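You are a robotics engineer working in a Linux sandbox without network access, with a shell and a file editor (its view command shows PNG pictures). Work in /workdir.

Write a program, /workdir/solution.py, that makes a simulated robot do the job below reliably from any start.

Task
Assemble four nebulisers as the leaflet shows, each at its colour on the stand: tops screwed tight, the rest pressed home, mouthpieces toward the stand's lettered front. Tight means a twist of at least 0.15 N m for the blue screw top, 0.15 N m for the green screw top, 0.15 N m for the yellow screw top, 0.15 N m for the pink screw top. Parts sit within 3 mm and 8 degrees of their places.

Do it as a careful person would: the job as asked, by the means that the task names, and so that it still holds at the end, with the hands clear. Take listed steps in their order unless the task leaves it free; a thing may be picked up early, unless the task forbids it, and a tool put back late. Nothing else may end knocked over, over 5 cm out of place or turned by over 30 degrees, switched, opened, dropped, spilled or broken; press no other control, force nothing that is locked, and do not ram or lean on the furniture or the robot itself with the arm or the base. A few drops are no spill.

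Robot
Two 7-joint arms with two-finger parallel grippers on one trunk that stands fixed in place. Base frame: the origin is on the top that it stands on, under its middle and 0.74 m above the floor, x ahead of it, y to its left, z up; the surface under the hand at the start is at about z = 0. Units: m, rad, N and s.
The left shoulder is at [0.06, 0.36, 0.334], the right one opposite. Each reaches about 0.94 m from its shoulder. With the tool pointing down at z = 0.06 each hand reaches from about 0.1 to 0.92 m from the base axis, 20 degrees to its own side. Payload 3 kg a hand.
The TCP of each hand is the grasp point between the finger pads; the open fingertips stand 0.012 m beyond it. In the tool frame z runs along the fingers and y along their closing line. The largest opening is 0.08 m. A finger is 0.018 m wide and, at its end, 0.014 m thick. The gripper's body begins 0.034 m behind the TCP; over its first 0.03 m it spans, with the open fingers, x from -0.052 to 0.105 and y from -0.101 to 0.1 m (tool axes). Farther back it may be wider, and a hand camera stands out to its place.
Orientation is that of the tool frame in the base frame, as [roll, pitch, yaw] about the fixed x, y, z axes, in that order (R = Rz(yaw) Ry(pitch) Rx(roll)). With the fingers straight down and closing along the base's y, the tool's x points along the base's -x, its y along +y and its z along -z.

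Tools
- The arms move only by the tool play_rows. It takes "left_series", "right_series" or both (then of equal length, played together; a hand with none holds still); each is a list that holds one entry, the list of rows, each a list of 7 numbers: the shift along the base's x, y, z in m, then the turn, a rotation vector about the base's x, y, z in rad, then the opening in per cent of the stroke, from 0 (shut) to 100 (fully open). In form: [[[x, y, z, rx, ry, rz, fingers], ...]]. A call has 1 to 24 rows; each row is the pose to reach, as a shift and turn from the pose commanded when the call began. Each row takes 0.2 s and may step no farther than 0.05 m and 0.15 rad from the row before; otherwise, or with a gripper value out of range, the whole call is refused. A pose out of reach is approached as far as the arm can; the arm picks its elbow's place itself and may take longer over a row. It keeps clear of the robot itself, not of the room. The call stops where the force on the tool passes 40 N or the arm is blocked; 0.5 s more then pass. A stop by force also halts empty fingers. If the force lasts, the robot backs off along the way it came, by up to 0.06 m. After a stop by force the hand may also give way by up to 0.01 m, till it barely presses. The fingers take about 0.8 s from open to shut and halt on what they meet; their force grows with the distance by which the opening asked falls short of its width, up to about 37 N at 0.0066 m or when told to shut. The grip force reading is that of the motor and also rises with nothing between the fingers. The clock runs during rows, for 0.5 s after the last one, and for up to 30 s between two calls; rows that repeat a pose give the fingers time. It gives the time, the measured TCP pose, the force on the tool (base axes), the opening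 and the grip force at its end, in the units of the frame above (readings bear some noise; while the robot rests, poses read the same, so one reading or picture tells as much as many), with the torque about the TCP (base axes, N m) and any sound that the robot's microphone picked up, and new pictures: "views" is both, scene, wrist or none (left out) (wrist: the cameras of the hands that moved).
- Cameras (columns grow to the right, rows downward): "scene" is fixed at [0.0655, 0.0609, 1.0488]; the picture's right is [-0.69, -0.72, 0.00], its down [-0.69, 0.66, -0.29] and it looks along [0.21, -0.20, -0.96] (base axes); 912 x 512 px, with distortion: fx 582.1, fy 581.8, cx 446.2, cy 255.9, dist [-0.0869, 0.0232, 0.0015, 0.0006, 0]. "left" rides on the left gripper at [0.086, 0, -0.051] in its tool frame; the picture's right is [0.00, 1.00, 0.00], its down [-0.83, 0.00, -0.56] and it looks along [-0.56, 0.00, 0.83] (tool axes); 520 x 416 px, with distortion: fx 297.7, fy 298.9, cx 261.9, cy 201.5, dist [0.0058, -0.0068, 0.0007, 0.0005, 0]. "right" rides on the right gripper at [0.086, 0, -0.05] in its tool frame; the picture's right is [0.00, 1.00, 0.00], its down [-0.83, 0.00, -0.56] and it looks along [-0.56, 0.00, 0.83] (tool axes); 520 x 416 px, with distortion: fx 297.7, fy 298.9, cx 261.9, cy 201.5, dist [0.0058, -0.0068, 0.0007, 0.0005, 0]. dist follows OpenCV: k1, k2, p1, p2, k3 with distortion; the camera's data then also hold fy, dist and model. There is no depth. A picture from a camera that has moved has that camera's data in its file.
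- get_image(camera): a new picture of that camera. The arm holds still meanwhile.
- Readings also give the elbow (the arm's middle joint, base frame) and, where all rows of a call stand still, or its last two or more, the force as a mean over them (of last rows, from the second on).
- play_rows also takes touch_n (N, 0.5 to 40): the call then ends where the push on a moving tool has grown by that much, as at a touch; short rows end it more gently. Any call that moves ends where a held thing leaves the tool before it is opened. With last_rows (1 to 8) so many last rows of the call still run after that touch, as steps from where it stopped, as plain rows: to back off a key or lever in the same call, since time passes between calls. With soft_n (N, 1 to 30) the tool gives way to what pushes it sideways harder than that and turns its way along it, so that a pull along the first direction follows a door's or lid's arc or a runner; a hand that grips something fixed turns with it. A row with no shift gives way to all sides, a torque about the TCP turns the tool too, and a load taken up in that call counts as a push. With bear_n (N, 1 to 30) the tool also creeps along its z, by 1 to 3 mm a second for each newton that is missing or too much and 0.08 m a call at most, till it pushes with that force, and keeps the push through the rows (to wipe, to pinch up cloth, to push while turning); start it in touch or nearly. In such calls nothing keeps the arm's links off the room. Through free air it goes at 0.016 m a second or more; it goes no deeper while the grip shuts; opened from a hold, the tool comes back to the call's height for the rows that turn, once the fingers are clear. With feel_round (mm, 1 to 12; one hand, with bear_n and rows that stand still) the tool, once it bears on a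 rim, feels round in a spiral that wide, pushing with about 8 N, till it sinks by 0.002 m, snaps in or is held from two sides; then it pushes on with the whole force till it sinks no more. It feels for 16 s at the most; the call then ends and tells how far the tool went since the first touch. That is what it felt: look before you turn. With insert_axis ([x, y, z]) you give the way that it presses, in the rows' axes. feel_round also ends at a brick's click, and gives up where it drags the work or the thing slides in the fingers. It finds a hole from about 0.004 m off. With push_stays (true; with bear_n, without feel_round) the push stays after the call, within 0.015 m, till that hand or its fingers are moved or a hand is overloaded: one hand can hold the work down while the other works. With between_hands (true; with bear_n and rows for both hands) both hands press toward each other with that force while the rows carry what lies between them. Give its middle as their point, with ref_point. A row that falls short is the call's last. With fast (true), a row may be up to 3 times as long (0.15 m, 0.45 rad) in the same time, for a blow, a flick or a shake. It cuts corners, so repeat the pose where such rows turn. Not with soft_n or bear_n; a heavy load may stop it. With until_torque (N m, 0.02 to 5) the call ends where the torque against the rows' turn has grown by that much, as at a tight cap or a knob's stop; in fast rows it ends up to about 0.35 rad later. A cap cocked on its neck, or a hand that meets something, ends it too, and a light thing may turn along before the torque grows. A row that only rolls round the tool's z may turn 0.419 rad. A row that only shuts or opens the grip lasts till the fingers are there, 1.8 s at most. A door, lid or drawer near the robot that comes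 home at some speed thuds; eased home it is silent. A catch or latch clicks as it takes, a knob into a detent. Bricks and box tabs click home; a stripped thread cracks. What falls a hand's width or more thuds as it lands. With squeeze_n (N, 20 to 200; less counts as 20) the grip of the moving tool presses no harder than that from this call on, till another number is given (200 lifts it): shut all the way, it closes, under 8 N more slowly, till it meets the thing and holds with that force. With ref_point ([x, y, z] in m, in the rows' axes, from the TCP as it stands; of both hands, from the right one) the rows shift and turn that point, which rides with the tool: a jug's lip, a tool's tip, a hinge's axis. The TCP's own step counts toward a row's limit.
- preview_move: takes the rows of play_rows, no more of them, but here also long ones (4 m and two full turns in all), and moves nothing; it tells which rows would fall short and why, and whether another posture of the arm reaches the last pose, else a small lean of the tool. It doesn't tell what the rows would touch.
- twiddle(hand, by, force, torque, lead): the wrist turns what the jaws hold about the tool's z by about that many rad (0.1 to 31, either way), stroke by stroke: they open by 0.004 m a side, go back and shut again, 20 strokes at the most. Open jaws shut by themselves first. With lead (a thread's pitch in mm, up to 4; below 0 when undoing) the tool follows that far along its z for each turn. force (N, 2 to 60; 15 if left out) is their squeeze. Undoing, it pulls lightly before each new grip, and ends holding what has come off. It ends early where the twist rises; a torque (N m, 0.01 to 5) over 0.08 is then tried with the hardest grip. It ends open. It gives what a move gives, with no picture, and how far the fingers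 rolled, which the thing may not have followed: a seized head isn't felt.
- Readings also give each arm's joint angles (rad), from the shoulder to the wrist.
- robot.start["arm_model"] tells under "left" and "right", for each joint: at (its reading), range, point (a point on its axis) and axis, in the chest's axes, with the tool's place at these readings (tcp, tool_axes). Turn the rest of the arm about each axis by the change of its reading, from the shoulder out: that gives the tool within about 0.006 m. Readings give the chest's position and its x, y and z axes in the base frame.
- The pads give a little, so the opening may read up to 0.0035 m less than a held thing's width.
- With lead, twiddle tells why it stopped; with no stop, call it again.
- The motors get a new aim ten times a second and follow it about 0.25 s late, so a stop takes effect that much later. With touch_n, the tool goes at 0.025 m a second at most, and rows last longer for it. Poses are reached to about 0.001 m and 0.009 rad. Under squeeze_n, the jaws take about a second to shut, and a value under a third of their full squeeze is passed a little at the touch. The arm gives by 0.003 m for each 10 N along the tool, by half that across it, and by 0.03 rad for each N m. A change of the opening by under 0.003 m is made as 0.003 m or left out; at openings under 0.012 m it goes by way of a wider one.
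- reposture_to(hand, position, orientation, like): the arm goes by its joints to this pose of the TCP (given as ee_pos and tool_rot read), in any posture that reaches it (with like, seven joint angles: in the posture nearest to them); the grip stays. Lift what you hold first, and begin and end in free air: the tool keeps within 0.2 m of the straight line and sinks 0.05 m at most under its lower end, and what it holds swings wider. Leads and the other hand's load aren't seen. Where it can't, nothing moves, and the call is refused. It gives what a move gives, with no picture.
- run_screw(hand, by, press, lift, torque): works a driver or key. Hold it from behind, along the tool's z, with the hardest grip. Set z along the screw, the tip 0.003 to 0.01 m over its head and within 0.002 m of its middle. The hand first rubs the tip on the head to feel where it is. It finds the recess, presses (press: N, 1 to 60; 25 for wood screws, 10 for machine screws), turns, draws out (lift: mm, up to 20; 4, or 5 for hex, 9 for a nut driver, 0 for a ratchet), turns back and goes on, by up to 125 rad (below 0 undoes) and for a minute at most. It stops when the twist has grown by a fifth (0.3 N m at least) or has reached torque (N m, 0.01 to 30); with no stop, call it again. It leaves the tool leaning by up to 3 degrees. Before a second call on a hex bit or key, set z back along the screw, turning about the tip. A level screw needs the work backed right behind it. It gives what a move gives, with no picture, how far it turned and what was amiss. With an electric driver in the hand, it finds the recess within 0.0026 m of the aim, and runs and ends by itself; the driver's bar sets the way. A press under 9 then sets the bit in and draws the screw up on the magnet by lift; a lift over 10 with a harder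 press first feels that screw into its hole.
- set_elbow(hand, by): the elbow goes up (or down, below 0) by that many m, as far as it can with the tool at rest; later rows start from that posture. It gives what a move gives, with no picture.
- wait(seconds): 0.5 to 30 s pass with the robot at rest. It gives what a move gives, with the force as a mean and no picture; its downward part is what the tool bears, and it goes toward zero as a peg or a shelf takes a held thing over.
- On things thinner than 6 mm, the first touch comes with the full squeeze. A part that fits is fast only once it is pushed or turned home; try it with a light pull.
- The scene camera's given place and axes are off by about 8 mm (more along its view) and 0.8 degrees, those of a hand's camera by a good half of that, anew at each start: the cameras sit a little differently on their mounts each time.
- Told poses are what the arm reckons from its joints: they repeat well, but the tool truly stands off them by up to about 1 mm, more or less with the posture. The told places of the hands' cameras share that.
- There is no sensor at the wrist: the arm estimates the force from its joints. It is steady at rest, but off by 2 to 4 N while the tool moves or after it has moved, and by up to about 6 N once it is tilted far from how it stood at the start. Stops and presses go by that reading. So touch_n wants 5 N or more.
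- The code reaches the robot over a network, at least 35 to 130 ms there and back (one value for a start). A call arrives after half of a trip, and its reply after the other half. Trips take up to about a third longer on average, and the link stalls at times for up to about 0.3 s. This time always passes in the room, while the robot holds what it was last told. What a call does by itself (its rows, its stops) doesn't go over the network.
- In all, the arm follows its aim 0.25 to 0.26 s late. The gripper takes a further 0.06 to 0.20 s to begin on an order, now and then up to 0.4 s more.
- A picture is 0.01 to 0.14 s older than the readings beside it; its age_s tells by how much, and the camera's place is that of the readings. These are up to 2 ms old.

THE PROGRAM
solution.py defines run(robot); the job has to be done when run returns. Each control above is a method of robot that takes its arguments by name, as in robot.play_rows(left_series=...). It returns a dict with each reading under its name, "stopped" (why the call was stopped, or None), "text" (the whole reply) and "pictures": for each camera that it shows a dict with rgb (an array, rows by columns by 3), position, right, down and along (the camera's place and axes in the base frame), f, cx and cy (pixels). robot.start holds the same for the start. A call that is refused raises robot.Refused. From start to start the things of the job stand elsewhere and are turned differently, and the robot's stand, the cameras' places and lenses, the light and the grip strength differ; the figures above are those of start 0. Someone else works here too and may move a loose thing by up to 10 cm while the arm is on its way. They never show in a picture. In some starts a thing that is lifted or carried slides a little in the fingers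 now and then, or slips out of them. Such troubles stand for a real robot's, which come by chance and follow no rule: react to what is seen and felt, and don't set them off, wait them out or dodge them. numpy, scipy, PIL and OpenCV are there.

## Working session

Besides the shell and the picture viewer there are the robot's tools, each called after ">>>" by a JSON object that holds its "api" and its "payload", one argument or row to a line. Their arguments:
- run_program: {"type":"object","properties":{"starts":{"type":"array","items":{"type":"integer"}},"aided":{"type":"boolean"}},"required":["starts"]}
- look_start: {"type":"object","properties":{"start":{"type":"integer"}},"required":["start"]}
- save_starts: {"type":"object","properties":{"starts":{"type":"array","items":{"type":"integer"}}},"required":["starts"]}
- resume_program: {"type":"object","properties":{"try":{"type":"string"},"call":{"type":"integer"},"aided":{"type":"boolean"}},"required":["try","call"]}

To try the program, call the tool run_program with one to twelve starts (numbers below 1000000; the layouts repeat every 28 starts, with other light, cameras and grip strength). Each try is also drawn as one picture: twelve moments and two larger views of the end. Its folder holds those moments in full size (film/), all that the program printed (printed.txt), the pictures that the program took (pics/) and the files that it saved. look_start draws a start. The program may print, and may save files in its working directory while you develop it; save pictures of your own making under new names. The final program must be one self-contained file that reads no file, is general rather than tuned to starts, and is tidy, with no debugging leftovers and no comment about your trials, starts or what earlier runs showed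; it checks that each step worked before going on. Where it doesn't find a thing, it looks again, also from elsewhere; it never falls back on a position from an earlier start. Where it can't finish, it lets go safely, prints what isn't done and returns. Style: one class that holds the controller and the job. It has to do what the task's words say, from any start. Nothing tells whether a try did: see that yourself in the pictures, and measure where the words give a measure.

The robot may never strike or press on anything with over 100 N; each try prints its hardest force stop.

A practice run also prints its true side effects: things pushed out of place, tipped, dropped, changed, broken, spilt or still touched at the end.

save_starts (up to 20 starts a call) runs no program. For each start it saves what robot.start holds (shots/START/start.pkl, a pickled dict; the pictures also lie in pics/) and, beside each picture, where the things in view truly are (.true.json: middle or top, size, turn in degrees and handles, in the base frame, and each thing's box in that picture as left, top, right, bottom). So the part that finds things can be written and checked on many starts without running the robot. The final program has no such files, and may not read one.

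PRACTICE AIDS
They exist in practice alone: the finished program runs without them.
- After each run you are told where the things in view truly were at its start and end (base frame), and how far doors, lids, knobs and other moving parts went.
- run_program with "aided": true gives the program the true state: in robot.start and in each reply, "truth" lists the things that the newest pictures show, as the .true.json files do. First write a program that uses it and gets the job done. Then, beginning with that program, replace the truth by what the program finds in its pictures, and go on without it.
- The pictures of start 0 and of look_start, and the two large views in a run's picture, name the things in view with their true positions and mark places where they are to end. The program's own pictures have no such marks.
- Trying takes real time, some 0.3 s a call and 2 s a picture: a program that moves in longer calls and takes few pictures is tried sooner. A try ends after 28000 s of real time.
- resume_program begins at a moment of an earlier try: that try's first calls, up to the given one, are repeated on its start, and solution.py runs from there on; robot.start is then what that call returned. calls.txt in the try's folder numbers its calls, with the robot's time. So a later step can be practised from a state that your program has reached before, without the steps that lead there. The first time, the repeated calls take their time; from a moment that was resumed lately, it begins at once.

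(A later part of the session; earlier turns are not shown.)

View /tmp/end_043.png

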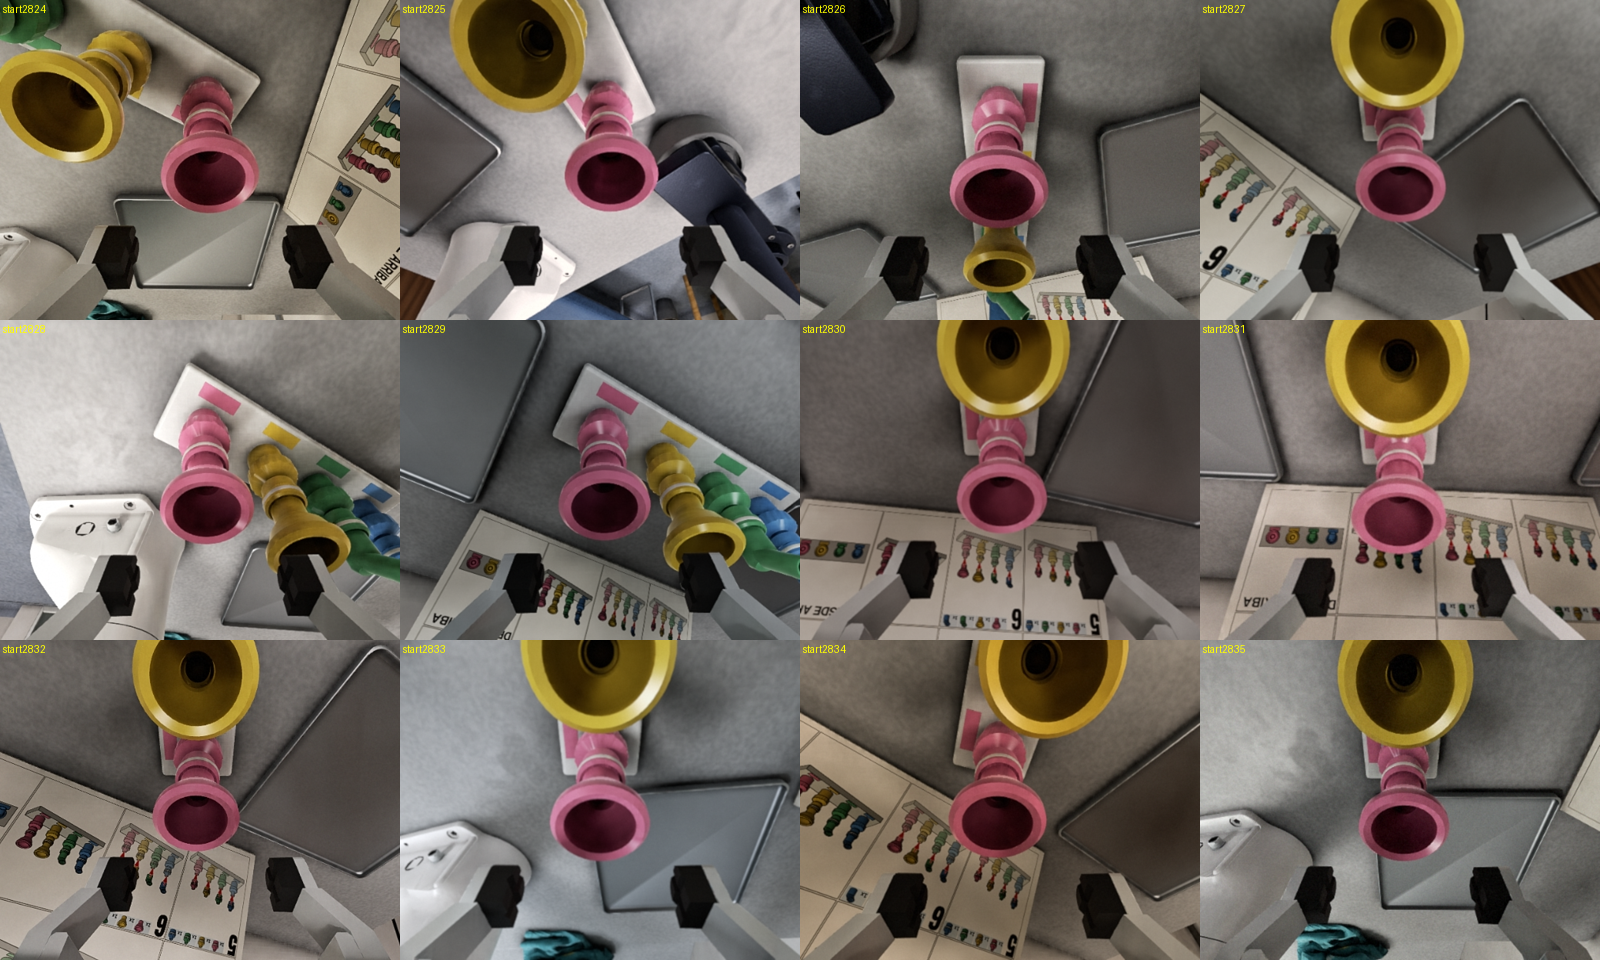

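View /tmp/endscene_043.png

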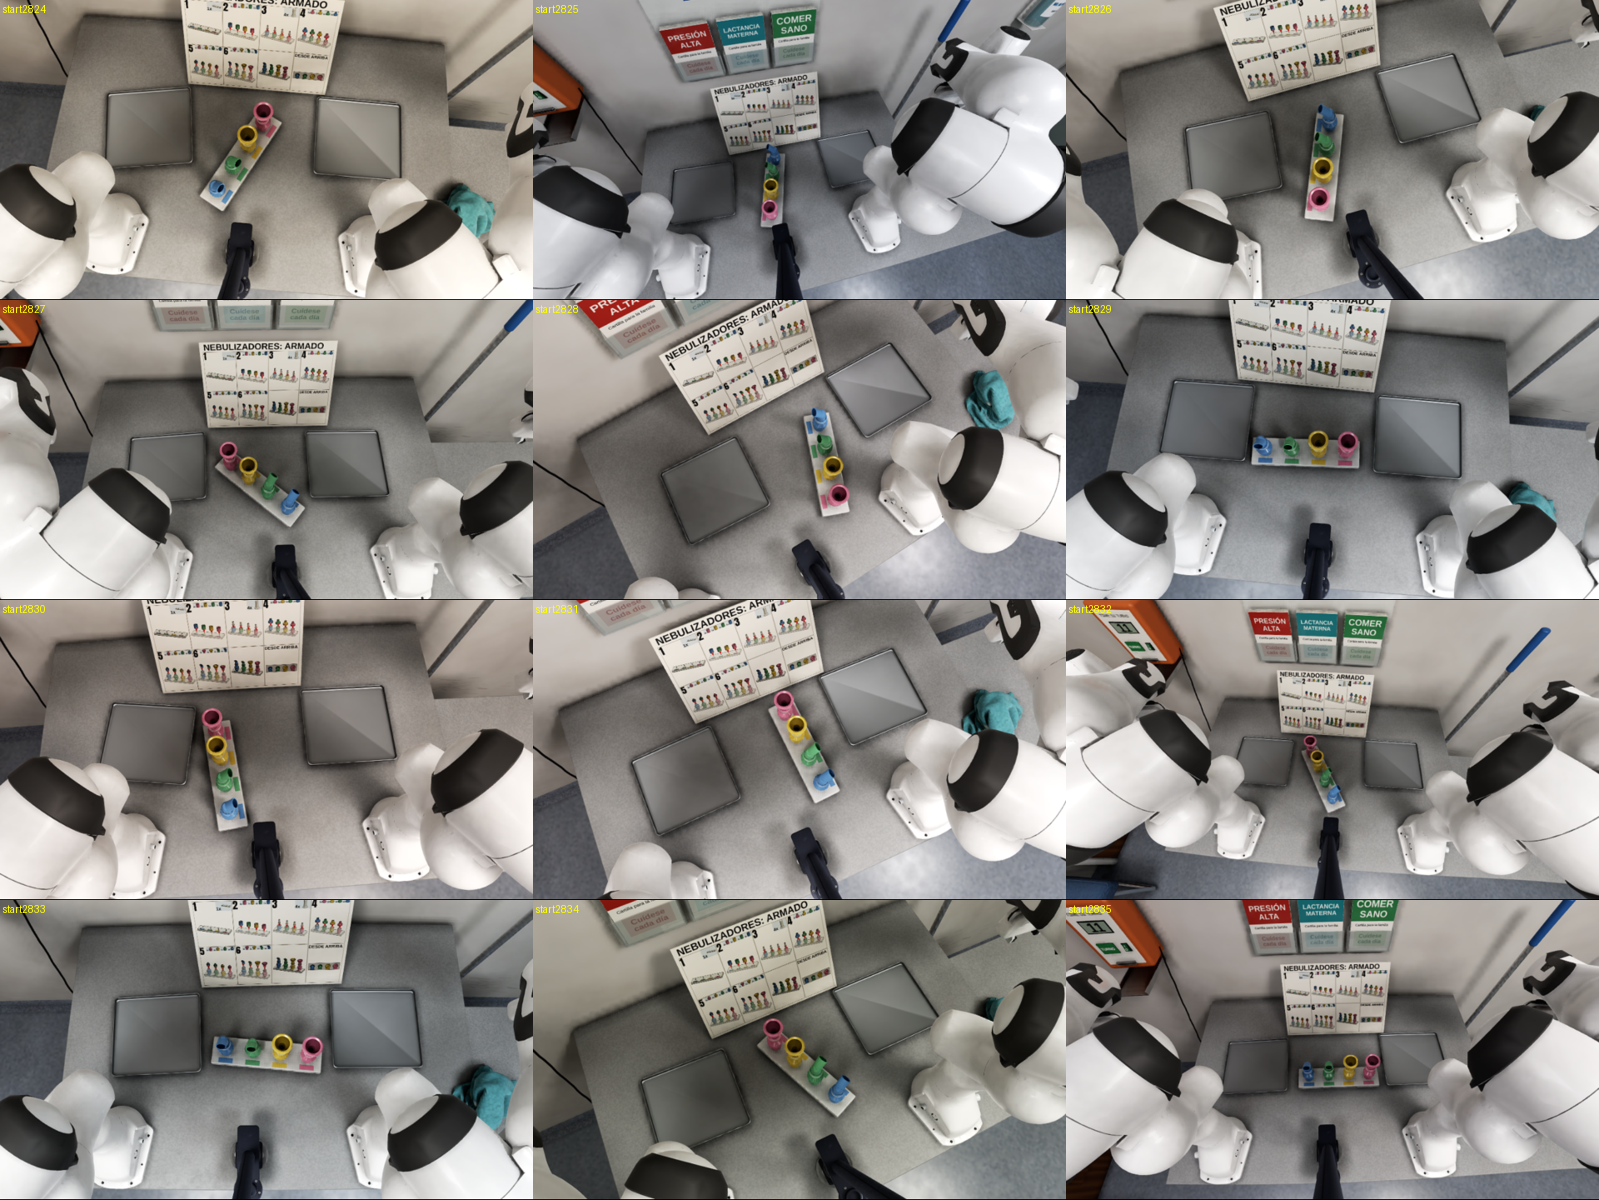

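```bash
cd /workdir; sed -n 1,430p solution.py
```

```text
"""Assemble four nebulisers on their stand, in the order of the leaflet.

The hand cameras are calibrated on the stand's labels. Parts are found by
fitting their outlines to the pictures, and every move is checked against a
model of the arms and of what stands on the table.
"""
import heapq
from collections import deque
from contextlib import suppress
from functools import partial
from itertools import combinations, product
from types import SimpleNamespace as Record

import cv2
import numpy as np
from scipy import ndimage
from scipy.spatial.transform import Rotation

# ---- The robot (metres, radians) ----
SIDE = {"left": 1, "right": -1}
OTHER = {"left": "right", "right": "left"}
SHOULDER = {hand: np.array([0.06, 0.36 * side, 0.334]) for hand, side in SIDE.items()}
JOINT_SIGN = {"left": np.array([-1, 1, -1, 1, -1, 1, -1.0]), "right": np.ones(7)}
UPPER_ARM = np.array([0.0825, 0, 0.316])
FOREARM = np.array([-0.0825, 0, 0.384])
WRIST_TO_TCP = np.array([-0.088, 0, 0.207])
DOWN = np.diag([-1.0, 1.0, -1.0])
UP = np.array([0, 0, 1.0])
STROKE = 0.08
CAMERA_AT = np.array([0.086, 0, -0.05])
CAMERA_LEAN = 0.597
# Boxes (low corner, high corner) in the tool frame; a finger's y counts from its pad.
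HAND_BOXES = np.array([
    [[-0.023, -0.102, -0.070], [0.023, 0.102, -0.034]],
    [[-0.033, -0.102, -0.100], [0.033, 0.102, -0.070]],
    [[-0.046, -0.090, -0.140], [0.046, 0.090, -0.100]],
    [[-0.053, -0.021, -0.086], [-0.020, 0.021, -0.044]],
    [[0.030, -0.007, -0.095], [0.070, 0.007, -0.062]],
    [[0.070, -0.014, -0.079], [0.106, 0.014, -0.045]]])
FINGER_BOXES = np.array([
    [[-0.009, 0.000, -0.009], [0.009, 0.015, 0.012]],
    [[-0.010, 0.003, -0.021], [0.010, 0.021, -0.009]],
    [[-0.011, 0.006, -0.034], [0.011, 0.027, -0.021]]])
CORNERS = np.array(list(product((-1, 1), repeat=3)))
# Balls (x, y, z, radius) round the camera mast between the arms.
MAST = np.array([[0, 0, 0.03, 0.045], [0.035, 0, 0.08, 0.035]]
                + [[-0.15 * z, 0, z, 0.025] for z in np.arange(0.1, 0.95, 0.04)])
SHORT_LEG = 0.5
RETREAT = 0.05
GIVE = 0.0003
# How far a camera may be off: its place, its turn, focal length, middle, and the bias of edges in pixels.
LENS_PLAY = [0.005] * 3 + [0.01] * 3 + [0.01, 2.5, 2.5, 0.5]
SHAKE = 0.0005


def turn(axis, angle):
    """Rotation matrices about the x, y or z axis, for one angle or many."""
    angle = np.asarray(angle, float)
    i, j = {"x": (1, 2), "y": (2, 0), "z": (0, 1)}[axis]
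    matrix = np.tile(np.eye(3), angle.shape + (1, 1))
    matrix[..., i, i] = matrix[..., j, j] = np.cos(angle)
    matrix[..., j, i] = np.sin(angle)
    matrix[..., i, j] = -np.sin(angle)
    return matrix


def spin(vector):
    return Rotation.from_rotvec(vector).as_matrix()


def rotvec(matrix):
    return Rotation.from_matrix(matrix).as_rotvec()


def length(vectors):
    return np.sqrt(np.sum(np.square(vectors), axis=-1))


def righted(R):
    """Axes turned the shortest way so that their z points up."""
    return spin(np.cross(R[:, 2], UP) / np.sinc(np.arccos(min(1, R[2, 2])) / np.pi)) @ R


def tool(yaw, lean=0.0):
    """Fingers down, the hand leaning over toward yaw; a positive lean raises the camera."""
    return turn("z", yaw) @ turn("y", lean) @ DOWN


def ball_gaps(first, second):
    """Least gap between each set of balls in first (..., n, 4) and the balls second (m, 4)."""
    if not len(second):
        return np.ones(first.shape[:-2])
    a, b = first[..., :3], second[:, :3]
    square = (a * a).sum(-1)[..., None] + (b * b).sum(-1) - 2 * a @ b.T
    return (np.sqrt(np.maximum(square, 0)) - first[..., 3:] - second[:, 3]).min(axis=(-2, -1))


def balls(points, radius):
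    points = np.reshape(points, (-1, 3))
    return np.column_stack([points, np.full(len(points), radius)])


# ---- The things ----
HUES = {"blue": 214, "green": 131, "yellow": 47, "pink": 343}
COLOURS = tuple(HUES)
LEAFLET_WIDTH = 0.42
# The table reaches at least this far to either side of the leaflet's middle.
TABLE_HALF = 0.52
TRAY_FLOOR = 0.004
SLAB_TOP = 0.022
SLAB_HALF = np.array([0.155, 0.04])
PEG_TOP = 0.0345
# How far a fit may shift and turn the stand, which lies flat on the table.
STAND_PLAY = [0.01, 0.01, 0.0003, 0, 0, 0.05]
PEGS = {colour: np.array([0.075 * (i - 1.5), 0, 0]) for i, colour in enumerate(COLOURS)}
CIRCLE = turn("z", np.arange(32) * np.pi / 16)[:, :, 0]


def lathe(*profile):
    """A convex piece turned from (height, radius) pairs in millimetres."""
    return np.vstack([radius * CIRCLE + height * UP for height, radius in profile]) / 1000


def label(colour):
    corners = np.array([[-1, -1, 0], [1, -1, 0], [1, 1, 0], [-1, 1, 0]])
    return PEGS[colour] + [0, -0.03, 0.0024] + corners * [0.01975, 0.0069, 0]


SPOUT = lathe((0, 12.4), (31.8, 13.4)) * [1, 0.633, 1] @ turn("x", 0.726).T + [0, -0.001, 0.0225]
# Each part as convex pieces, with its foot at the origin and its axis along z.
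SHAPES = {
    "cup": [lathe((0, 16.5), (2.5, 18), (30, 18), (40.3, 17.5))],
    "cone": [lathe((0, 10.7), (3.5, 10.7)), lathe((3.5, 6.6), (36, 6.6), (38, 5.8))],
    "top": [lathe((0, 21.8), (15.3, 21.8), (21, 10.9)), lathe((21, 10.9), (40.5, 10.9))],
    "valve": [lathe((0, 14.3), (15, 14.5)), lathe((15, 14.5), (17, 17), (25, 17), (28, 9)),
              lathe((28, 8.9), (39, 8.9))],
    "mouthpiece": [lathe((0, 12.8), (23.3, 12.8), (29, 9.1)), SPOUT],
    "mask": [lathe((0, 13), (18, 13)), lathe((18, 13), (38.4, 24)), lathe((38.4, 26), (43.7, 26.1), (46, 22))],
    "stand": [label(colour) for colour in COLOURS]}
MIDDLES = {kind: (np.vstack(pieces).min(0) + np.vstack(pieces).max(0)) / 2 for kind, pieces in SHAPES.items()}
# The ways a part can rest besides upright: its tilt, and its roll about its own axis, in degrees.
RESTS = {
    "cup": [(90, 0), (180, 0)],
    "cone": [(96, 0)],
    "top": [(112, 0), (90, 0), (180, 0)],
    "valve": [(85, 0), (124, 0), (180, 0)],
    "mouthpiece": [(90, 0), (90, 180), (70, 90), (90, -90), (135, -90)],
    "mask": [(71, 0), (180, 0)]}
ENDS = {"blue": "mouthpiece", "green": "mouthpiece", "yellow": "mask", "pink": "mask"}
# The leaflet's steps, as the kind of part and the colour of its place.
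STEPS = ([(kind, colour) for kind in ("cup", "cone", "top", "valve") for colour in COLOURS]
         + [(kind, colour) for colour, kind in ENDS.items()])
# Heights above the table of a seated part's foot, and of the tip that it goes over.
SEATS = {"cup": 0.022, "cone": 0.040, "top": 0.052, "valve": 0.078, "mouthpiece": 0.104, "mask": 0.104}
MOUTHS = {"cup": PEG_TOP, "cone": 0.063, "top": 0.078, "valve": 0.093, "mouthpiece": 0.117, "mask": 0.117}
# Where the fingers take a part, as height above its foot and width: standing, and fallen over.
GRIPS = {"cup": (0.030, 0.036), "cone": (0.038, 0.013), "top": (0.037, 0.022), "valve": (0.026, 0.034),
         "mouthpiece": (0.025, 0.026), "mask": (0.043, 0.052)}
FALLEN_GRIPS = {"cup": [(0.025, 0.036), (0.012, 0.036)], "cone": [(0.026, 0.013), (0.002, 0.021)],
                "top": [(0.031, 0.022), (0.008, 0.044)], "valve": [(0.021, 0.034)],
                "mouthpiece": [(0.015, 0.026), (0.011, 0.026)], "mask": [(0.041, 0.052), (0.009, 0.026)]}
# How far a part may be tilted when it is let go, and still fall back onto its foot.
SETTLES = {"cup": 0.45, "cone": 0.36, "top": 0.72, "valve": 0.4, "mouthpiece": 0.22, "mask": 0.22}
# The leans of the hand that are tried for a standing part, to shift any part, and to turn one over.
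STRAIGHT = (0, 0.2, -0.2, 0.35, -0.35, 0.5, -0.5)
GENTLE = (0, 0.25, -0.25, 0.45, -0.45, 0.6, -0.6, 0.75, 0.9, 1.05)
STEEP = (0.9, 0.75, 0.6, -0.6, -0.5, -0.4, -0.25)
SKIRT_GRIP = (0.011, 0.044)
THREAD = 0.004
TWIST = 0.3
YAWS = np.arange(24) * np.pi / 12
CELL = 0.003
GRID = np.stack(np.meshgrid(np.arange(-0.03, 0.64, CELL), np.arange(-0.78, 0.66, CELL), [0.0],
                            indexing="ij"), -1)[:, :, 0]


def lattice(*ranges):
    return np.stack(np.meshgrid(*[np.linspace(*each) for each in ranges]), -1).reshape(-1, len(ranges))


def skin(pieces):
    """Small balls spread over the surface of turned pieces."""
    points = []
    for piece in pieces:
        rings = piece.reshape(-1, len(CIRCLE), 3)[:, ::2]
        for low, high in zip(rings, rings[1:]):
            points += list(np.linspace(low, high, 2 + int(length(high - low).max() / 0.009)))
    return balls(np.unique(np.round(np.vstack(points), 4), axis=0), 0.0005)


SKINS = {kind: skin(pieces) for kind, pieces in SHAPES.items() if kind != "stand"}
SKINS["stand"] = balls(np.vstack([lattice((-0.152, 0.152, 30), (-0.04, 0.035, 8), (-0.003, -0.003, 1)),
                                  lattice((-0.1125, 0.1125, 4), (0, 0, 1), (0.004, 0.01, 2))]), 0.003)


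def skin_of(thing):
    return np.column_stack([SKINS[thing.kind][:, :3] @ thing.R.T + thing.p, SKINS[thing.kind][:, 3]])


def middle_of(thing):
    return thing.p + thing.R @ MIDDLES[thing.kind]


def tilt_of(thing):
    return np.arccos(np.clip(thing.R[2, 2], -1, 1))


def moved(thing, p, R):
    return Record(**{**vars(thing), "p": p, "R": R})


def standing(kind):
    """The tilts at which a part may be stood on the table, each with its cost."""
    return [(share * SETTLES[kind], 6 * share ** 2) for share in (0, 0.4, 0.7, 1)]


def resting(kind, colour, spot, R):
    """A part turned by R that rests with its lower portion round a spot."""
    points = SKINS[kind][:, :3] @ R.T
    lowest = points[:, 2].min()
    low = points[points[:, 2] < lowest + 0.022, :2]
    return Record(kind=kind, colour=colour, p=spot - np.append((low.min(0) + low.max(0)) / 2, lowest), R=R)


class Nebulisers:
    """The controller of both arms, and the job."""

    def __init__(self, robot):
        self.robot = robot
        self.now = robot.start
        self.sounds = ""
        self.limits = {hand: np.array(robot.start["arm_model"][hand]["range"]).T for hand in SIDE}
        self.rest = {hand: np.array([-0.9, -0.62, 0, 2.7, 0, 1.06, -0.8]) for hand in SIDE}
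        self.trail = {hand: deque(maxlen=6) for hand in SIDE}
        self.opening = {hand: STROKE for hand in SIDE}
        self.lens = {hand: np.zeros(10) for hand in SIDE}
        self.casts = {hand: [np.ones(3)] for hand in SIDE}
        self.stale = True
        self.shunned = []
        self.chores = 8
        self.stand = None
        self.parts = []
        self.fast = set()
        self.seated = []
        self.held = None
        self.bay = self.leaflet = None
        self.furnish(0.44, -0.04, 0.14)
        self.clutter = self.bumps = np.zeros((0, 4))
        self.level = np.zeros(GRID.shape[:2], bool)

    # ---- What stands where ----

    def furnish(self, x, y, doubt):
        """Note where the leaflet's lower edge has its middle, give or take the doubt along the table."""
        self.bay = Record(x=x, y=y, doubt=doubt)
        half = LEAFLET_WIDTH / 2 + doubt
        along, rise = lattice((-half, half, int(half / 0.008)), (0, 0.32, 21)).T
        self.leaflet = balls(np.column_stack([x + 0.004 + 0.5 * rise, y + along, 0.866 * rise]), 0.006)

    def wall_gap(self, points):
        """How far points are from the wall, and from what stands or hangs before it past the table's ends."""
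        ahead, aside = self.bay.x - points[..., 0], abs(points[..., 1] - self.bay.y)
        return np.minimum(ahead + 0.17, np.maximum(ahead, TABLE_HALF + 0.065 - self.bay.doubt / 4 - aside))

    def place_of(self, kind, colour, stand=None):
        """A part as it sits when it is home."""
        stand = stand or self.stand
        return Record(kind=kind, colour="white" if kind == "cone" else colour, R=stand.R,
                      p=stand.p + stand.R @ PEGS[colour] + (SEATS[kind] - SLAB_TOP) * UP)

    def things(self, without=None):
        """All that stands on the table and has a known outline."""
        return [part for part in self.parts if part is not without] + [self.stand] * bool(self.stand)

    def carried(self):
        """The held part in the base frame, or None."""
        if self.held:
            p, R = self.pose(self.held.hand)
            return moved(self.held, p + R @ self.held.p, R @ self.held.R)
        return None

    def load(self, hand):
        return skin_of(self.held)[::3] if self.held and self.held.hand == hand else None

    def room(self, without=None):
        """Balls round everything that the arms must not touch."""
        things = self.things(without) + [self.place_of(*step) for step in self.seated]
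        return np.vstack([self.leaflet, self.clutter, self.bumps] + [skin_of(thing) for thing in things])
    # ---- Kinematics ----

    @staticmethod
    def frames(hand, q):
        """Places and axes of an arm's links, for one posture or many."""
        q = np.asarray(q) * JOINT_SIGN[hand]
        shoulder = turn("z", q[..., 0]) @ turn("y", q[..., 1])
        upper = shoulder @ turn("z", q[..., 2])
        fore = upper @ turn("y", q[..., 3]) @ turn("z", q[..., 4])
        last = fore @ turn("y", q[..., 5])
        elbow = SHOULDER[hand] + upper @ UPPER_ARM
        wrist = elbow + upper @ turn("y", q[..., 3]) @ FOREARM
        return Record(shoulder=shoulder, upper=upper, fore=fore, elbow=elbow, wrist=wrist,
                      p=wrist + last @ WRIST_TO_TCP, R=last @ turn("z", q[..., 6]))

    def solutions(self, hand, p, R):
        """The postures that reach a pose, sampled along the last joint's range."""
        low, high = self.limits[hand]
        q7 = np.linspace(low[6], high[6], 96) * JOINT_SIGN[hand][6]
        last = R @ turn("z", -q7)
        reach = p - last @ WRIST_TO_TCP - SHOULDER[hand]
        a, b = length(UPPER_ARM), length(FOREARM)
        bend = (length(reach) ** 2 - a * a - b * b) / (2 * a * b)
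        q4 = (np.arccos(np.clip(bend, -1, 1)) + np.arctan2(UPPER_ARM[0], UPPER_ARM[2])
              - np.arctan2(FOREARM[0], FOREARM[2]))
        in_fore = turn("y", -q4) @ UPPER_ARM + FOREARM
        in_last = np.einsum("nij,ni->nj", last, reach)
        flex = in_fore[:, 2] / np.hypot(in_last[:, 0], in_last[:, 2])
        found = []
        for sign6 in (1, -1):
            q6 = sign6 * np.arccos(np.clip(flex, -1, 1)) - np.arctan2(in_last[:, 0], in_last[:, 2])
            q6 = (q6 + 1.8) % (2 * np.pi) - 1.8
            seen = np.einsum("nij,nj->ni", turn("y", q6), in_last)
            q5 = np.angle((in_fore[:, 0] + 1j * in_fore[:, 1]) * (seen[:, 0] - 1j * seen[:, 1]))
            upper = last @ turn("y", -q6) @ turn("z", -q5) @ turn("y", -q4)
            for sign2 in (1, -1):
                q1 = np.arctan2(sign2 * upper[:, 1, 2], sign2 * upper[:, 0, 2])
                q2 = sign2 * np.arccos(np.clip(upper[:, 2, 2], -1, 1))
                q3 = np.arctan2(sign2 * upper[:, 2, 1], -sign2 * upper[:, 2, 0])
                q = np.stack([q1, q2, q3, q4, q5, q6, q7], 1) * JOINT_SIGN[hand]
                found.append(q[(abs(bend) < 1) & (abs(flex) < 1)])
        found = np.vstack(found)
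        return found[((found > low + 0.02) & (found < high - 0.02)).all(1)]

    # ---- Clearances ----

    def links(self, hand, q):
        """Balls round an arm's root, its middle, its end and its gripper; the last one holds the fingertips."""
        f = self.frames(hand, q)
        root = SHOULDER[hand] + 0 * f.p
        y2, y3, y5 = f.shoulder[..., 1], f.upper[..., 1], -SIDE[hand] * f.fore[..., 1]
        z3, z5, y7, z7 = f.upper[..., 2], f.fore[..., 2], f.R[..., 1], f.R[..., 2]
        groups = (
            [(root - drop * UP, r) for drop, r in
             ((0.31, 0.075), (0.25, 0.068), (0.19, 0.06), (0.13, 0.06), (0.07, 0.06))]
            + [(root + s * y2, 0.057) for s in (-0.06, 0, 0.06)]
            + [(root + s * z3, 0.058) for s in (0.08, 0.15, 0.22)],
            [(f.elbow + s * y3, 0.06) for s in (-0.055, 0.055)]
            + [(f.wrist - s * z5, 0.058) for s in (0.3, 0.22)],
            [(f.wrist - 0.14 * z5 + 0.07 * y5, 0.028), (f.wrist - 0.07 * z5 + 0.08 * y5, 0.028)]
            + [(f.wrist + s * y5, 0.05) for s in (0, 0.07)]
            + [(f.p - s * z7, 0.047) for s in (0.245, 0.19, 0.135)])
        gripper = ([(f.p - 0.065 * z7 + s * y7, 0.034) for s in (-0.075, -0.025, 0.025, 0.075)]
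                   + [(f.p + f.R @ [0.088, 0, -0.062], 0.022), (f.p + f.R @ [-0.035, 0, -0.065], 0.025),
                      (f.p - 0.04 * z7, 0.036), (f.p - 0.005 * z7, 0.02)])
        return [np.stack([np.concatenate([c, np.full(c.shape[:-1] + (1,), r)], -1) for c, r in group], -2)
                for group in (*groups, gripper)]

    def own_gap(self, hand, q):
        """How much farther an arm is than it has to be from itself, the mast and the resting arm."""
        root, middle, end, gripper = self.links(hand, q)
        far = np.concatenate([end, gripper], -2)
        apart = length(far[..., :, None, :3] - root[..., None, :, :3]) - far[..., 3:] - root[..., None, :, 3]
        moving, other = np.concatenate([middle, far], -2), np.vstack(self.links(OTHER[hand], self.rest[OTHER[hand]]))
        return np.minimum.reduce([apart[..., :-1, :].min(axis=(-2, -1)) - 0.033, ball_gaps(moving, MAST) - 0.007,
                                  ball_gaps(moving, other) - 0.035])

    def arm_gap(self, hand, q, room):
        """Gap between an arm's links and the table, the wall and what stands about."""
        moving = np.concatenate(self.links(hand, q)[1:3], -2)
        bounds = np.minimum(moving[..., 2], self.wall_gap(moving)) - moving[..., 3]
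        return np.minimum(bounds.min(-1), ball_gaps(moving, room[room[:, 2] > 0.05][::2]) - 0.005)

    @staticmethod
    def hand_boxes(opening):
        finger = FINGER_BOXES + [0, opening / 2, 0]
        boxes = np.vstack([HAND_BOXES, finger, finger * [1, -1, 1]])
        return boxes.mean(1), abs(boxes[:, 1] - boxes[:, 0]) / 2

    def hand_gap(self, p, R, opening, room, load=None):
        """Gap between the gripper at one pose, with its load (balls), and the room."""
        middle, half = self.hand_boxes(opening)
        near = room[length(room[:, :3] - (p - 0.05 * R[:, 2])) < 0.15]
        corners = p + (middle + CORNERS[:, None] * half) @ R.T
        heights = corners[..., 2].min(0)
        gap = min(0.04, heights.min(), heights[:len(HAND_BOXES)].min() - TRAY_FLOOR, self.wall_gap(corners).min())
        if len(near):
            near = np.column_stack([(near[:, :3] - p) @ R, near[:, 3]])
            out = abs(near[:, None, :3] - middle) - half
            apart = length(np.maximum(out, 0)) + np.minimum(out.max(-1), 0) - near[:, 3:]
            gap = min(gap, apart.min(), 1 if load is None else ball_gaps(load, near))
        if load is not None:
            gap = min(gap, (p[2] + load[:, :3] @ R[2]).min())
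        return gap

    # ---- Planning ----

    def postures(self, hand, p, R, room):
        """The clear postures for a pose, and how awkward each one is."""
        q = self.solutions(hand, p, R)
        if not len(q):
            return q, np.zeros(0)
        low, high = self.limits[hand]
        own, arm = self.own_gap(hand, q), self.arm_gap(hand, q, room)
        slack = np.minimum(q - low, high - q) / [0.4, 0.4, 0.4, 0.12, 0.4, 0.3, 0.3]
        cost = (3 * (np.maximum(0, 1 - slack) ** 2).sum(1) + 6 * np.maximum(0, 1 - own / 0.025) ** 2
                + 4 * np.maximum(0, 1 - arm / 0.03) ** 2 + 0.12 * (q[:, [0, 2, 4]] ** 2).sum(1)
                + 3 * np.maximum(0, 1 - q[:, 3] / 2.0) + 3 * (0.66 - self.frames(hand, q).elbow[:, 2]))
        clear = (own > 0.002) & (arm > 0.005)
        return q[clear], cost[clear]

    def chain(self, hand, poses, room, start=None):
        """Cost and first posture of the best way through poses that needs no change of posture."""
        later, total = None, None
        for p, R in reversed(poses):
            q, cost = self.postures(hand, p, R, room)
            cost = cost / len(poses)
            if later is not None and len(q):
                step = q[:, None] - later
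                swing = length(step[..., :6])
                step_cost = np.where((swing < 1.1) & (abs(step[..., 6]) < 2.6), 2 * swing ** 2, np.inf)
                cost = cost + (step_cost + total).min(1)
            if not np.isfinite(cost).any():
                return np.inf, None
            later, total = q, cost
        if start is None:
            total = total + 0.15 * length(later - self.joints(hand))
        else:
            total = total + 0.3 * (np.square(later - start) @ [0.3, 1, 0.3, 1, 1, 1, 0.2])
        return total.min(), later[np.argmin(total)]

    def leg_gaps(self, hand, q, room):
```

```bash
cd /workdir; sed -n 431,860p solution.py
```

```text
        """For each posture, the gap to the robot itself and the gap to the room."""
        f = self.frames(hand, q)
        load = self.load(hand)
        gripper = [self.hand_gap(p, R, self.width(hand), room, load) for p, R in zip(f.p, f.R)]
        return self.own_gap(hand, q), np.minimum(self.arm_gap(hand, q, room), gripper)

    def leg_clear(self, hand, first, second, room):
        """Whether moving the joints evenly from one posture to another is safe."""
        q = np.linspace(first, second, 4 + int(abs(second - first).max() / 0.05))
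        p = self.frames(hand, q).p
        if (p[:, 2].min() < min(p[0, 2], p[-1, 2]) - 0.035
                or length(p - np.linspace(p[0], p[-1], len(p))).max() > 0.15):
            return False
        own, gaps = self.leg_gaps(hand, q, room)
        from_start, to_end = length(p - p[0]), length(p - p[-1])
        wanted = np.minimum(0.022, np.minimum(gaps[0] + 0.15 * from_start, gaps[-1] + 0.15 * to_end))
        return own.min() > min(0.008, own[0], own[-1]) - 0.003 and (gaps > wanted - 0.003).all()

    def stations(self, hand, q, room):
        """Postures by way of which an arm may leave a posture or come to it."""
        f = self.frames(hand, q)
        outward = (f.p - SHOULDER[hand]) * [1, 1, 0]
        freer = outward * max(0, 0.34 / length(outward) - 1) + [min(0, 0.42 - f.p[0]), 0, 0]
        nodes = []
        for shift in (0.05 * UP, 0.12 * UP, 0.05 * UP + freer, 0.16 * UP + freer):
            near, cost = self.postures(hand, f.p + shift, f.R, room)
            nodes += list(near[np.argsort(cost + 4 * length(near - q))[:1]])
        for height, (x, y) in product((0.2, 0.33), ((0.36, 0.33), (0.34, 0.1), (0.27, 0.57))):
            near, cost = self.postures(hand, np.array([x, y * SIDE[hand], height]), DOWN, room)
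            nodes += [np.append(best[:6], q[6]) for best in near[np.argsort(cost)[:1]]]
        return nodes

    def detours(self, hand, first, second, room):
        """Postures scattered round the way between two others that hold the hand well up in free air."""
        q = np.linspace(first, second, 400) + np.random.default_rng(0).normal(0, 0.4, (400, 7))
        q = np.clip(q, self.limits[hand][0] + 0.1, self.limits[hand][1] - 0.1)
        f = self.frames(hand, q)
        q = q[(abs(f.p - [0.3, 0, 0.27]) < [0.17, 0.68, 0.12]).all(1) & (f.R[:, 2, 2] < -0.5) & (abs(q[:, 1]) > 0.1)]
        return list(q[np.minimum(*self.leg_gaps(hand, q, room)) > 0.025])

    def route(self, hand, goal, refused):
        """Postures from the present one to the goal, joined by safe legs other than the refused ones."""
        room = self.room()
        nodes = [self.joints(hand), goal]
        if not refused and self.leg_clear(hand, *nodes, room):
            return nodes
        nodes += self.stations(hand, nodes[0], room) + self.stations(hand, goal, room) + list(self.trail[hand])
        return (self.search(hand, nodes, refused, room)
                or self.search(hand, nodes + self.detours(hand, *nodes[:2], room), refused, room))

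    def search(self, hand, nodes, refused, room):
        """The shortest safe way from the first of the postures to the second, or None."""
        queue, done = [(0.0, 0.0, [0])], set()
        while queue:
            _, cost, way = heapq.heappop(queue)
            here = nodes[way[-1]]
            if way[-1] in done or (len(way) > 1 and not self.leg_clear(hand, nodes[way[-2]], here, room)):
                continue
            if way[-1] == 1:
                return [nodes[i] for i in way]
            done.add(way[-1])
            for i, q in enumerate(nodes):
                if i not in done and not any(length(a - here) + length(b - q) < 0.3 for a, b in refused):
                    further = cost + 0.5 + length(q - here)
                    heapq.heappush(queue, (further + length(nodes[1] - q), further, way + [i]))
        return None

    # ---- Moving ----

    def call(self, control, **arguments):
        """Use one of the robot's controls and keep its readings."""
        self.now = getattr(self.robot, control)(**arguments)
        self.sounds += str(self.now.get("heard") or "")
        if self.held and "left the tool" in (self.now["stopped"] or ""):
            raise RuntimeError("a part slipped out of the fingers")
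        return self.now["stopped"]

    def pose(self, hand):
        return (np.array(self.now[hand + "_ee_pos"]),
                Rotation.from_euler("xyz", self.now[hand + "_tool_rot"]).as_matrix())

    def joints(self, hand):
        return np.array(self.now[hand + "_joint angles"])

    def width(self, hand):
        return self.now[hand + "_grip_width"]

    def rows(self, hand, shift=(0, 0, 0), twist=(0, 0, 0), stride=0.03, still=1):
        """The arguments of one call that shifts and turns a hand evenly, then stands still."""
        change = np.concatenate([shift, twist])
        count = int(np.clip(np.ceil(max(length(shift) / stride, length(twist) / 0.14)), 1, 24 - still))
        shares = np.minimum(1, np.arange(1, count + still + 1) / count)
        fingers = 100 * float(self.opening[hand]) / STROKE
        return {hand + "_series": [[(change * share).tolist() + [fingers] for share in shares]]}

    def play(self, hand, shift=(0, 0, 0), twist=(0, 0, 0), stride=0.03, still=1, **options):
        return self.call("play_rows", views="none", **self.rows(hand, shift, twist, stride, still), **options)

    def move(self, hand, p, R=None, within=0.003, stride=0.03):
        """Go straight to a pose through free air; tell whether the hand got there."""
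        R = self.pose(hand)[1] if R is None else R
        for attempt in range(5):
            here, turned = self.pose(hand)
            shift, twist = p - here, rotvec(R @ turned.T)
            if attempt == 4 or (length(shift) < within and length(twist) < 0.006 + 8 * within):
                break
            if self.play(hand, shift, twist, stride):
                raise RuntimeError("the arm was stopped on its way")
        return length(shift) < max(within, 0.002) and length(twist) < 0.04

    def fingers(self, hand, opening):
        self.opening[hand] = float(np.clip(opening, 0, STROKE))
        self.play(hand, still=0)

    def reposture(self, hand, q):
        f = self.frames(hand, q)
        return self.call("reposture_to", hand=hand, position=f.p.tolist(), like=q.tolist(),
                         orientation=Rotation.from_matrix(f.R).as_euler("xyz").tolist())

    def swing(self, hand, q, splits=3):
        """Move the joints evenly to a posture; a way that is refused is gone in short, straight pieces."""
        f, before = self.frames(hand, q), self.joints(hand)
        try:
            stopped = self.reposture(hand, q)
        except self.robot.Refused:
            if abs(q - before)[:6].max() < SHORT_LEG and abs(q - before)[6] < 2 * SHORT_LEG:
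                return self.move(hand, f.p, f.R)
            return (splits > 0 and self.swing(hand, (before + q) / 2, splits - 1)
                    and self.leg_clear(hand, self.joints(hand), q, self.room()) and self.swing(hand, q, splits - 1))
        if stopped:
            if "robot's body" not in stopped:
                self.bumps = np.vstack([self.bumps, *self.links(hand, self.joints(hand))[2:]])
            self.reposture(hand, before)
            raise RuntimeError("the arm was stopped on its way")
        self.trail[hand].append(before)
        return True

    def travel(self, hand, goal):
        """Take an arm to a posture, the other one resting; tell whether it got there."""
        other = OTHER[hand]
        if goal is not self.rest[hand] and length(self.joints(other) - self.rest[other]) > 0.3:
            if not self.travel(other, self.rest[other]):
                return False
        refused = []
        for _ in range(6):
            way = self.route(hand, goal, refused)
            if way is None:
                break
            for before, q in zip(way, way[1:]):
                here = self.joints(hand)
                if length(here - before) > 0.3 and not self.leg_clear(hand, here, q, self.room()):
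                    break
                if not self.swing(hand, q):
                    refused.append((self.joints(hand), q))
                    break
            else:
                self.call("wait", seconds=0.5)
                return True
        return False

    # ---- Pictures ----

    def look(self, hand):
        """Take a picture with a hand's camera and split it into one signal for each colour."""
        picture = self.robot.get_image(camera=hand)["pictures"][hand]
        rgb = np.asarray(picture["rgb"], np.float32)
        dull = rgb[::4, ::4].reshape(-1, 3)
        dull = dull[(np.ptp(dull, axis=1) < 0.25 * dull.max(1)) & (dull.min(1) > 35) & (dull.max(1) < 245)]
        if len(dull) > 500:
            self.casts[hand].append(np.median(dull / dull.mean(1, keepdims=True), axis=0))
        rgb = cv2.GaussianBlur(rgb / np.median(self.casts[hand], axis=0).astype(np.float32), (0, 0), 0.7)
        red, green, blue = cv2.split(rgb)
        chroma = (red - (green + blue) / 2 + 0.866j * (green - blue)).astype(np.complex64)
        signals, masks = {"white": rgb.mean(2)}, {}
        for colour, hue in HUES.items():
            own = chroma * np.complex64(np.exp(-1j * np.radians(hue)))
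            signals[colour] = np.maximum(0, own.real - 0.9 * abs(own.imag))
            masks[colour] = ndimage.binary_fill_holes((own.real > 0.14 * rgb.max(2) + 4)
                                                      & (abs(own.imag) < 0.4 * own.real))
        tint = chroma / (rgb.max(2) + 15)
        p, R = self.pose(hand)
        left, _, right = np.linalg.svd(np.stack([picture[axis] for axis in ("right", "down", "along")], 1))
        return Record(hand=hand, p=p, R=R, opening=self.width(hand), signals=signals, masks=masks,
                      tint=tint, at=np.array(picture["position"]), axes=left @ right,
                      focus=np.array([picture["f"], picture.get("fy", picture["f"])]),
                      middle=np.array([picture["cx"], picture["cy"]]), dist=picture.get("dist", np.zeros(5)),
                      held=[self.carried()] if self.held else [])

    def eye(self, view):
        """The calibrated place and axes of the camera that took a view."""
        lens = self.lens[view.hand]
        return view.at + view.axes @ lens[:3], view.axes @ spin(lens[3:6])

    def project(self, view, points):
        """Pixels (column, row) of points; those behind the camera land far outside."""
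        at, axes = self.eye(view)
        lens = self.lens[view.hand]
        seen = (points - at) @ axes
        x, y = np.moveaxis(np.clip(seen[..., :2] / np.maximum(seen[..., 2:], 1e-4), -2, 2), -1, 0)
        k1, k2, p1, p2 = view.dist[:4]
        square = x * x + y * y
        gain = 1 + k1 * square + k2 * square ** 2 + 2 * (p1 * y + p2 * x)
        bent = np.stack([x * gain + p2 * square, y * gain + p1 * square], -1)
        return bent * view.focus * (1 + lens[6]) + view.middle + lens[7:9]

    def in_sight(self, view, points, pixels, border=3):
        """Which points lie in the picture and aren't behind the fingers."""
        size = view.signals["white"].shape[::-1]
        clear = ((pixels > border) & (pixels < np.subtract(size, border + 1))).all(-1)
        low = clear & (pixels[:, 1] > 0.62 * size[1])
        start = (self.eye(view)[0] - view.p) @ view.R
        ray = (points[low] - view.p) @ view.R - start
        middle, half = self.hand_boxes(view.opening + 0.0045)
        half = half + 0.002
        sides = (np.stack([middle - half, middle + half])[:, None, -6:] - start) / (ray[:, None] + 1e-12)
        enter, leave = sides.min(0).max(-1), sides.max(0).min(-1)
        clear[low] = ~((enter < leave) & (enter < 0.99)).any(-1)
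        return clear

    @staticmethod
    def sample(image, pixels):
        return ndimage.map_coordinates(image, [pixels[..., 1], pixels[..., 0]], order=1, mode="nearest")

    # ---- Fitting outlines ----

    def pieces(self, thing):
        """A thing's convex pieces with their colours; the stand has its labels and what is seated."""
        if thing.kind != "stand":
            return [(thing.colour, piece) for piece in SHAPES[thing.kind]]
        found = list(zip(COLOURS, SHAPES["stand"]))
        for kind, colour in self.seated:
            if kind != "cone":
                found += [(colour, piece + PEGS[colour] + (SEATS[kind] - SLAB_TOP) * UP) for piece in SHAPES[kind]]
        return found

    def hulls(self, view, thing):
        """For each piece of a thing that shows: its colour, and its outline in space and in the picture."""
        found = []
        for colour, piece in self.pieces(thing):
            points = piece @ thing.R.T + thing.p
            pixels = self.project(view, points)
            corners = cv2.convexHull(pixels.astype(np.float32), returnPoints=False)[:, 0]
            if len(corners) > 2 and (abs(pixels - view.middle) < view.middle).all(1).any():
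                found.append((colour, points[corners], pixels[corners]))
        return found

    @staticmethod
    def beyond(pixels, hull):
        """How far pixels lie outside a convex outline; negative inside."""
        if not ((pixels > hull.min(0) - 1) & (pixels < hull.max(0) + 1)).all(1).any():
            return np.ones(len(pixels))
        side = np.roll(hull, -1, 0) - hull
        normal = side[:, ::-1] * [1, -1] / (length(side)[:, None] + 1e-9)
        return (pixels @ normal.T - (hull * normal).sum(1)).max(1)

    def covers(self, view, thing, others):
        """Outlines of the pieces of other things that may hide a thing or merge with it."""
        at = self.eye(view)[0]
        depth = np.inf if thing.kind == "stand" else length(middle_of(thing) - at)
        return [hull for other in [*others, *view.held] if other is not thing
                for colour, points, hull in self.hulls(view, other)
                if colour == thing.colour or length(points.mean(0) - at) < depth]

    def outline(self, view, thing, covers=()):
        """Visible points along a thing's outline: places, pixels, outward normals and colours."""
        hulls = self.hulls(view, thing)
        found, colours = [np.zeros((0, 7))], []
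        for colour, points, pixels in hulls:
            if thing.colour not in (None, colour):
                continue
            side = np.roll(pixels, -1, 0) - pixels
            ends = np.cumsum(length(side))
            along = np.arange(1, ends[-1], max(2, ends[-1] / 120))
            k = np.searchsorted(ends, along)
            share = 1 - (ends[k] - along) / length(side[k])
            places = points[k] + share[:, None] * (points[(k + 1) % len(points)] - points[k])
            spots = self.project(view, places)
            normals = side[k, ::-1] * [1, -1] / length(side[k])[:, None]
            keep = self.in_sight(view, places, spots)
            for _, _, hull in hulls:
                if hull is not pixels:
                    keep &= self.beyond(spots + 0.4 * normals, hull) > 0
            for hull in covers:
                keep &= (self.beyond(spots, hull) > 0.5) & (self.beyond(spots + 2 * normals, hull) > 0.5)
            found.append(np.column_stack([places, spots, normals])[keep])
            colours += [colour] * keep.sum()
        found = np.vstack(found)
        return found[:, :3], found[:, 3:5], found[:, 5:], np.array(colours)

    def edges(self, view, spots, normals, colours, reach):
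        """How far out along each normal an edge of the right colour lies, and whether there is one."""
        steps = np.arange(-reach - 2, reach + 2.01, 0.5)
        lines = spots[:, None] + normals[:, None] * steps[:, None]
        values = np.zeros(lines.shape[:2])
        for colour in set(colours):
            values[colours == colour] = self.sample(view.signals[colour], lines[colours == colour])
        inner, outer = values[:, :-4], values[:, 4:]
        if "white" in set(colours):
            drop = np.maximum(inner - outer, 0.6 * (outer - inner))
        else:
            drop = (inner - outer) * np.clip(1.3 - 1.3 * outer / (inner + 1), 0.1, 1) ** (reach > 2.5)
        peaks = (drop[:, 1:-1] >= drop[:, :-2]) & (drop[:, 1:-1] > drop[:, 2:])
        steps = steps[2:-2]
        liking = np.sqrt(np.maximum(drop[:, 1:-1], 0)) * peaks / (1 + (steps[1:-1] / (reach + 1)) ** 2)
        best = liking.argmax(1) + 1
        strength = drop[np.arange(len(drop)), best]
        weight = np.maximum(0, drop - 0.6 * strength[:, None]) * (abs(steps - steps[best][:, None]) < 1.6)
        return (weight @ steps) / (weight.sum(1) + 1e-9), (liking.max(1) > 0) & (strength > 4)

    def fit(self, views, thing, play, reach, others=(), axes=np.eye(3), rounds=6, swell=0.3, shake=0.0, lens=False):
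        """A copy of a thing moved onto its edges in the views, with the share of them that agree.

        play is how far it may shift and turn about the axes, reach how far off it may be, swell by how
        many pixels all its edges may be biased, and shake how far each view may have been from its told
        place. With lens, the camera is calibrated as well.
        """
        fitted, views = Record(**vars(thing)), [Record(**vars(view)) for view in views]
        covers = [self.covers(view, thing, others) for view in views]
        hand = views[0].hand
        slack = 1e-9 + np.concatenate([play, LENS_PLAY if lens else [0] * 9 + [swell], [shake] * 3 * len(views)])
        state = np.zeros(len(slack))
        if lens:
            state[6:16] = self.lens[hand]
        for share in np.clip(np.linspace(1, -0.4, rounds), 0, 1) ** 1.5:
            slopes, misses, weights, agreed = [], [], [], []
            for i, view in enumerate(views):
                places, spots, normals, colours = self.outline(view, fitted, covers[i])
                at, camera = self.eye(view)
                seen = (places - at) @ camera
                span = float(np.clip(np.round(share * reach * view.focus[0] / length(fitted.p - at)), 2, 24))
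                miss, found = self.edges(view, spots, normals, colours, span)
                miss = miss - self.lens[view.hand][9] - (0 if lens else state[15])
                flat = normals * view.focus / seen[:, 2:]
                pull = np.column_stack([flat, -(flat * seen[:, :2]).sum(1) / seen[:, 2]])
                push = pull @ camera.T
                slope = np.zeros((len(miss), len(slack)))
                slope[:, :16] = np.column_stack([
                    push @ axes, np.cross(places - fitted.p, push) @ axes, -pull, np.cross(pull, seen),
                    (normals * (spots - view.middle)).sum(1), normals, np.ones(len(miss))])
                slope[:, 16 + 3 * i:19 + 3 * i] = -push
                slopes.append(slope * slack)
                misses.append(miss)
                weights.append(found / (1 + (miss / (0.35 * span)) ** 2) ** 2)
                agreed.append(found & (abs(miss) < np.maximum(1, 0.0005 * view.focus[0] / seen[:, 2])))
            slopes, misses, weights = np.vstack(slopes), np.concatenate(misses), np.concatenate(weights)
            step = slack * np.linalg.solve(slopes.T * weights @ slopes + np.eye(len(slack)),
                                           slopes.T @ (weights * misses) - state / slack)
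            state += step
            fitted.p, fitted.R = fitted.p + axes @ step[:3], spin(axes @ step[3:6]) @ fitted.R
            if lens:
                self.lens[hand] = state[6:16].copy()
            for view, shift in zip(views, step[16:].reshape(-1, 3)):
                view.at = view.at + shift
        fitted.seen = sum(map(len, agreed))
        fitted.score = sum(map(np.sum, agreed)) / (fitted.seen + 5)
        return fitted

    # ---- Finding things ----

    def plan(self, views, images, height):
        """Images of the views laid on a level plane; nan where a view doesn't show a cell."""
        points = (GRID + height * UP).reshape(-1, 3)
        layers = np.full((len(views), len(points)), np.nan, np.float32)
        for layer, view, image in zip(layers, views, images):
            near = np.flatnonzero(length(points - view.at) < 0.6)
            pixels = self.project(view, points[near])
            shown = self.in_sight(view, points[near], pixels)
            column, row = np.round(pixels[shown]).astype(int).T
            layer[near[shown]] = image[row, column]
        return layers.reshape((len(views),) + GRID.shape[:2])

    def consensus(self, views, images, height):
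        """The mean of the images on a level plane, played down where few views show a cell."""
        layers = self.plan(views, images, height)
        return np.nansum(layers, 0) / (np.isfinite(layers).sum(0) + 0.5)

    def hidden(self, view):
        """An image that is nan where known things show, and zero elsewhere."""
        image = np.zeros(view.signals["white"].shape, np.uint8)
        for thing in self.things():
            for _, _, hull in self.hulls(view, thing):
                cv2.fillConvexPoly(image, np.round(hull).astype(np.int32), 1)
        return np.where(cv2.dilate(image, np.ones((7, 7))), np.nan, 0)

    @staticmethod
    def peaks(score, least, most, apart):
        """The places of the highest peaks on the grid."""
        cells = np.argwhere((score == ndimage.maximum_filter(score, 3)) & (score > least))
        spots = []
        for i, j in sorted(cells, key=lambda cell: -score[tuple(cell)]):
            if len(spots) < most and all(length(GRID[i, j] - spot) > apart for spot in spots):
                spots.append(GRID[i, j])
        return spots

    def labels(self, view):
        """Colours and places of the patches in a view that have about a label's size."""
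        at, axes = self.eye(view)
        found = []
        for colour in COLOURS:
            _, _, stats, middles = cv2.connectedComponentsWithStats(view.masks[colour].astype(np.uint8))
            for area, pixel in zip(stats[1:, 4], middles[1:]):
                ray = axes @ np.append((pixel - view.middle) / view.focus, 1)
                depth = (SLAB_TOP - at[2]) / ray[2]
                if depth > 0 and 0.00015 < area * depth ** 2 / view.focus.prod() / -ray[2] < 0.0008:
                    found.append((colour, at + depth * ray))
        return found

    def find_stand(self, views):
        """The stand as pairs of its labels suggest it and all its edges confirm it, or None."""
        guesses = []
        for view in views:
            for (one, here), (other, there) in combinations(self.labels(view), 2):
                apart = (PEGS[other] - PEGS[one])[0]
                if one != other and abs(length(there - here) - abs(apart)) < 0.012:
                    along = (there - here) / apart
                    R = turn("z", np.arctan2(along[1], along[0]))
                    p = (here + there - R @ (label(one) + label(other)).mean(0)) / 2
                    guess = Record(kind="stand", colour=None, p=p, R=R)
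                    guesses.append(self.fit([view], guess, [0.01, 0.01, 0.01, 0, 0, 0.1], 0.006))
        best = max(guesses, key=lambda guess: guess.score ** 3 * guess.seen, default=None)
        return moved(best, np.append(best.p[:2], SLAB_TOP), best.R) if best and best.score > 0.55 else None

    def find_leaflet(self, views):
        """Find the leaflet by its lower edge and corners, where the bright paper meets the darker table."""
        layers = self.plan(views, [np.log(view.signals["white"] + 10) for view in views], 0)
        layers = ndimage.correlate(layers, np.full((1, 5, 5), 1 / 25))
        half, steps = int(LEAFLET_WIDTH / 2 / CELL) - 3, []
        for side in (1, -1, 0):
            outside = np.roll(layers, 7, axis=1)
            step = layers - (np.maximum(outside, np.roll(layers, -7 * side, axis=2)) if side else outside)
```

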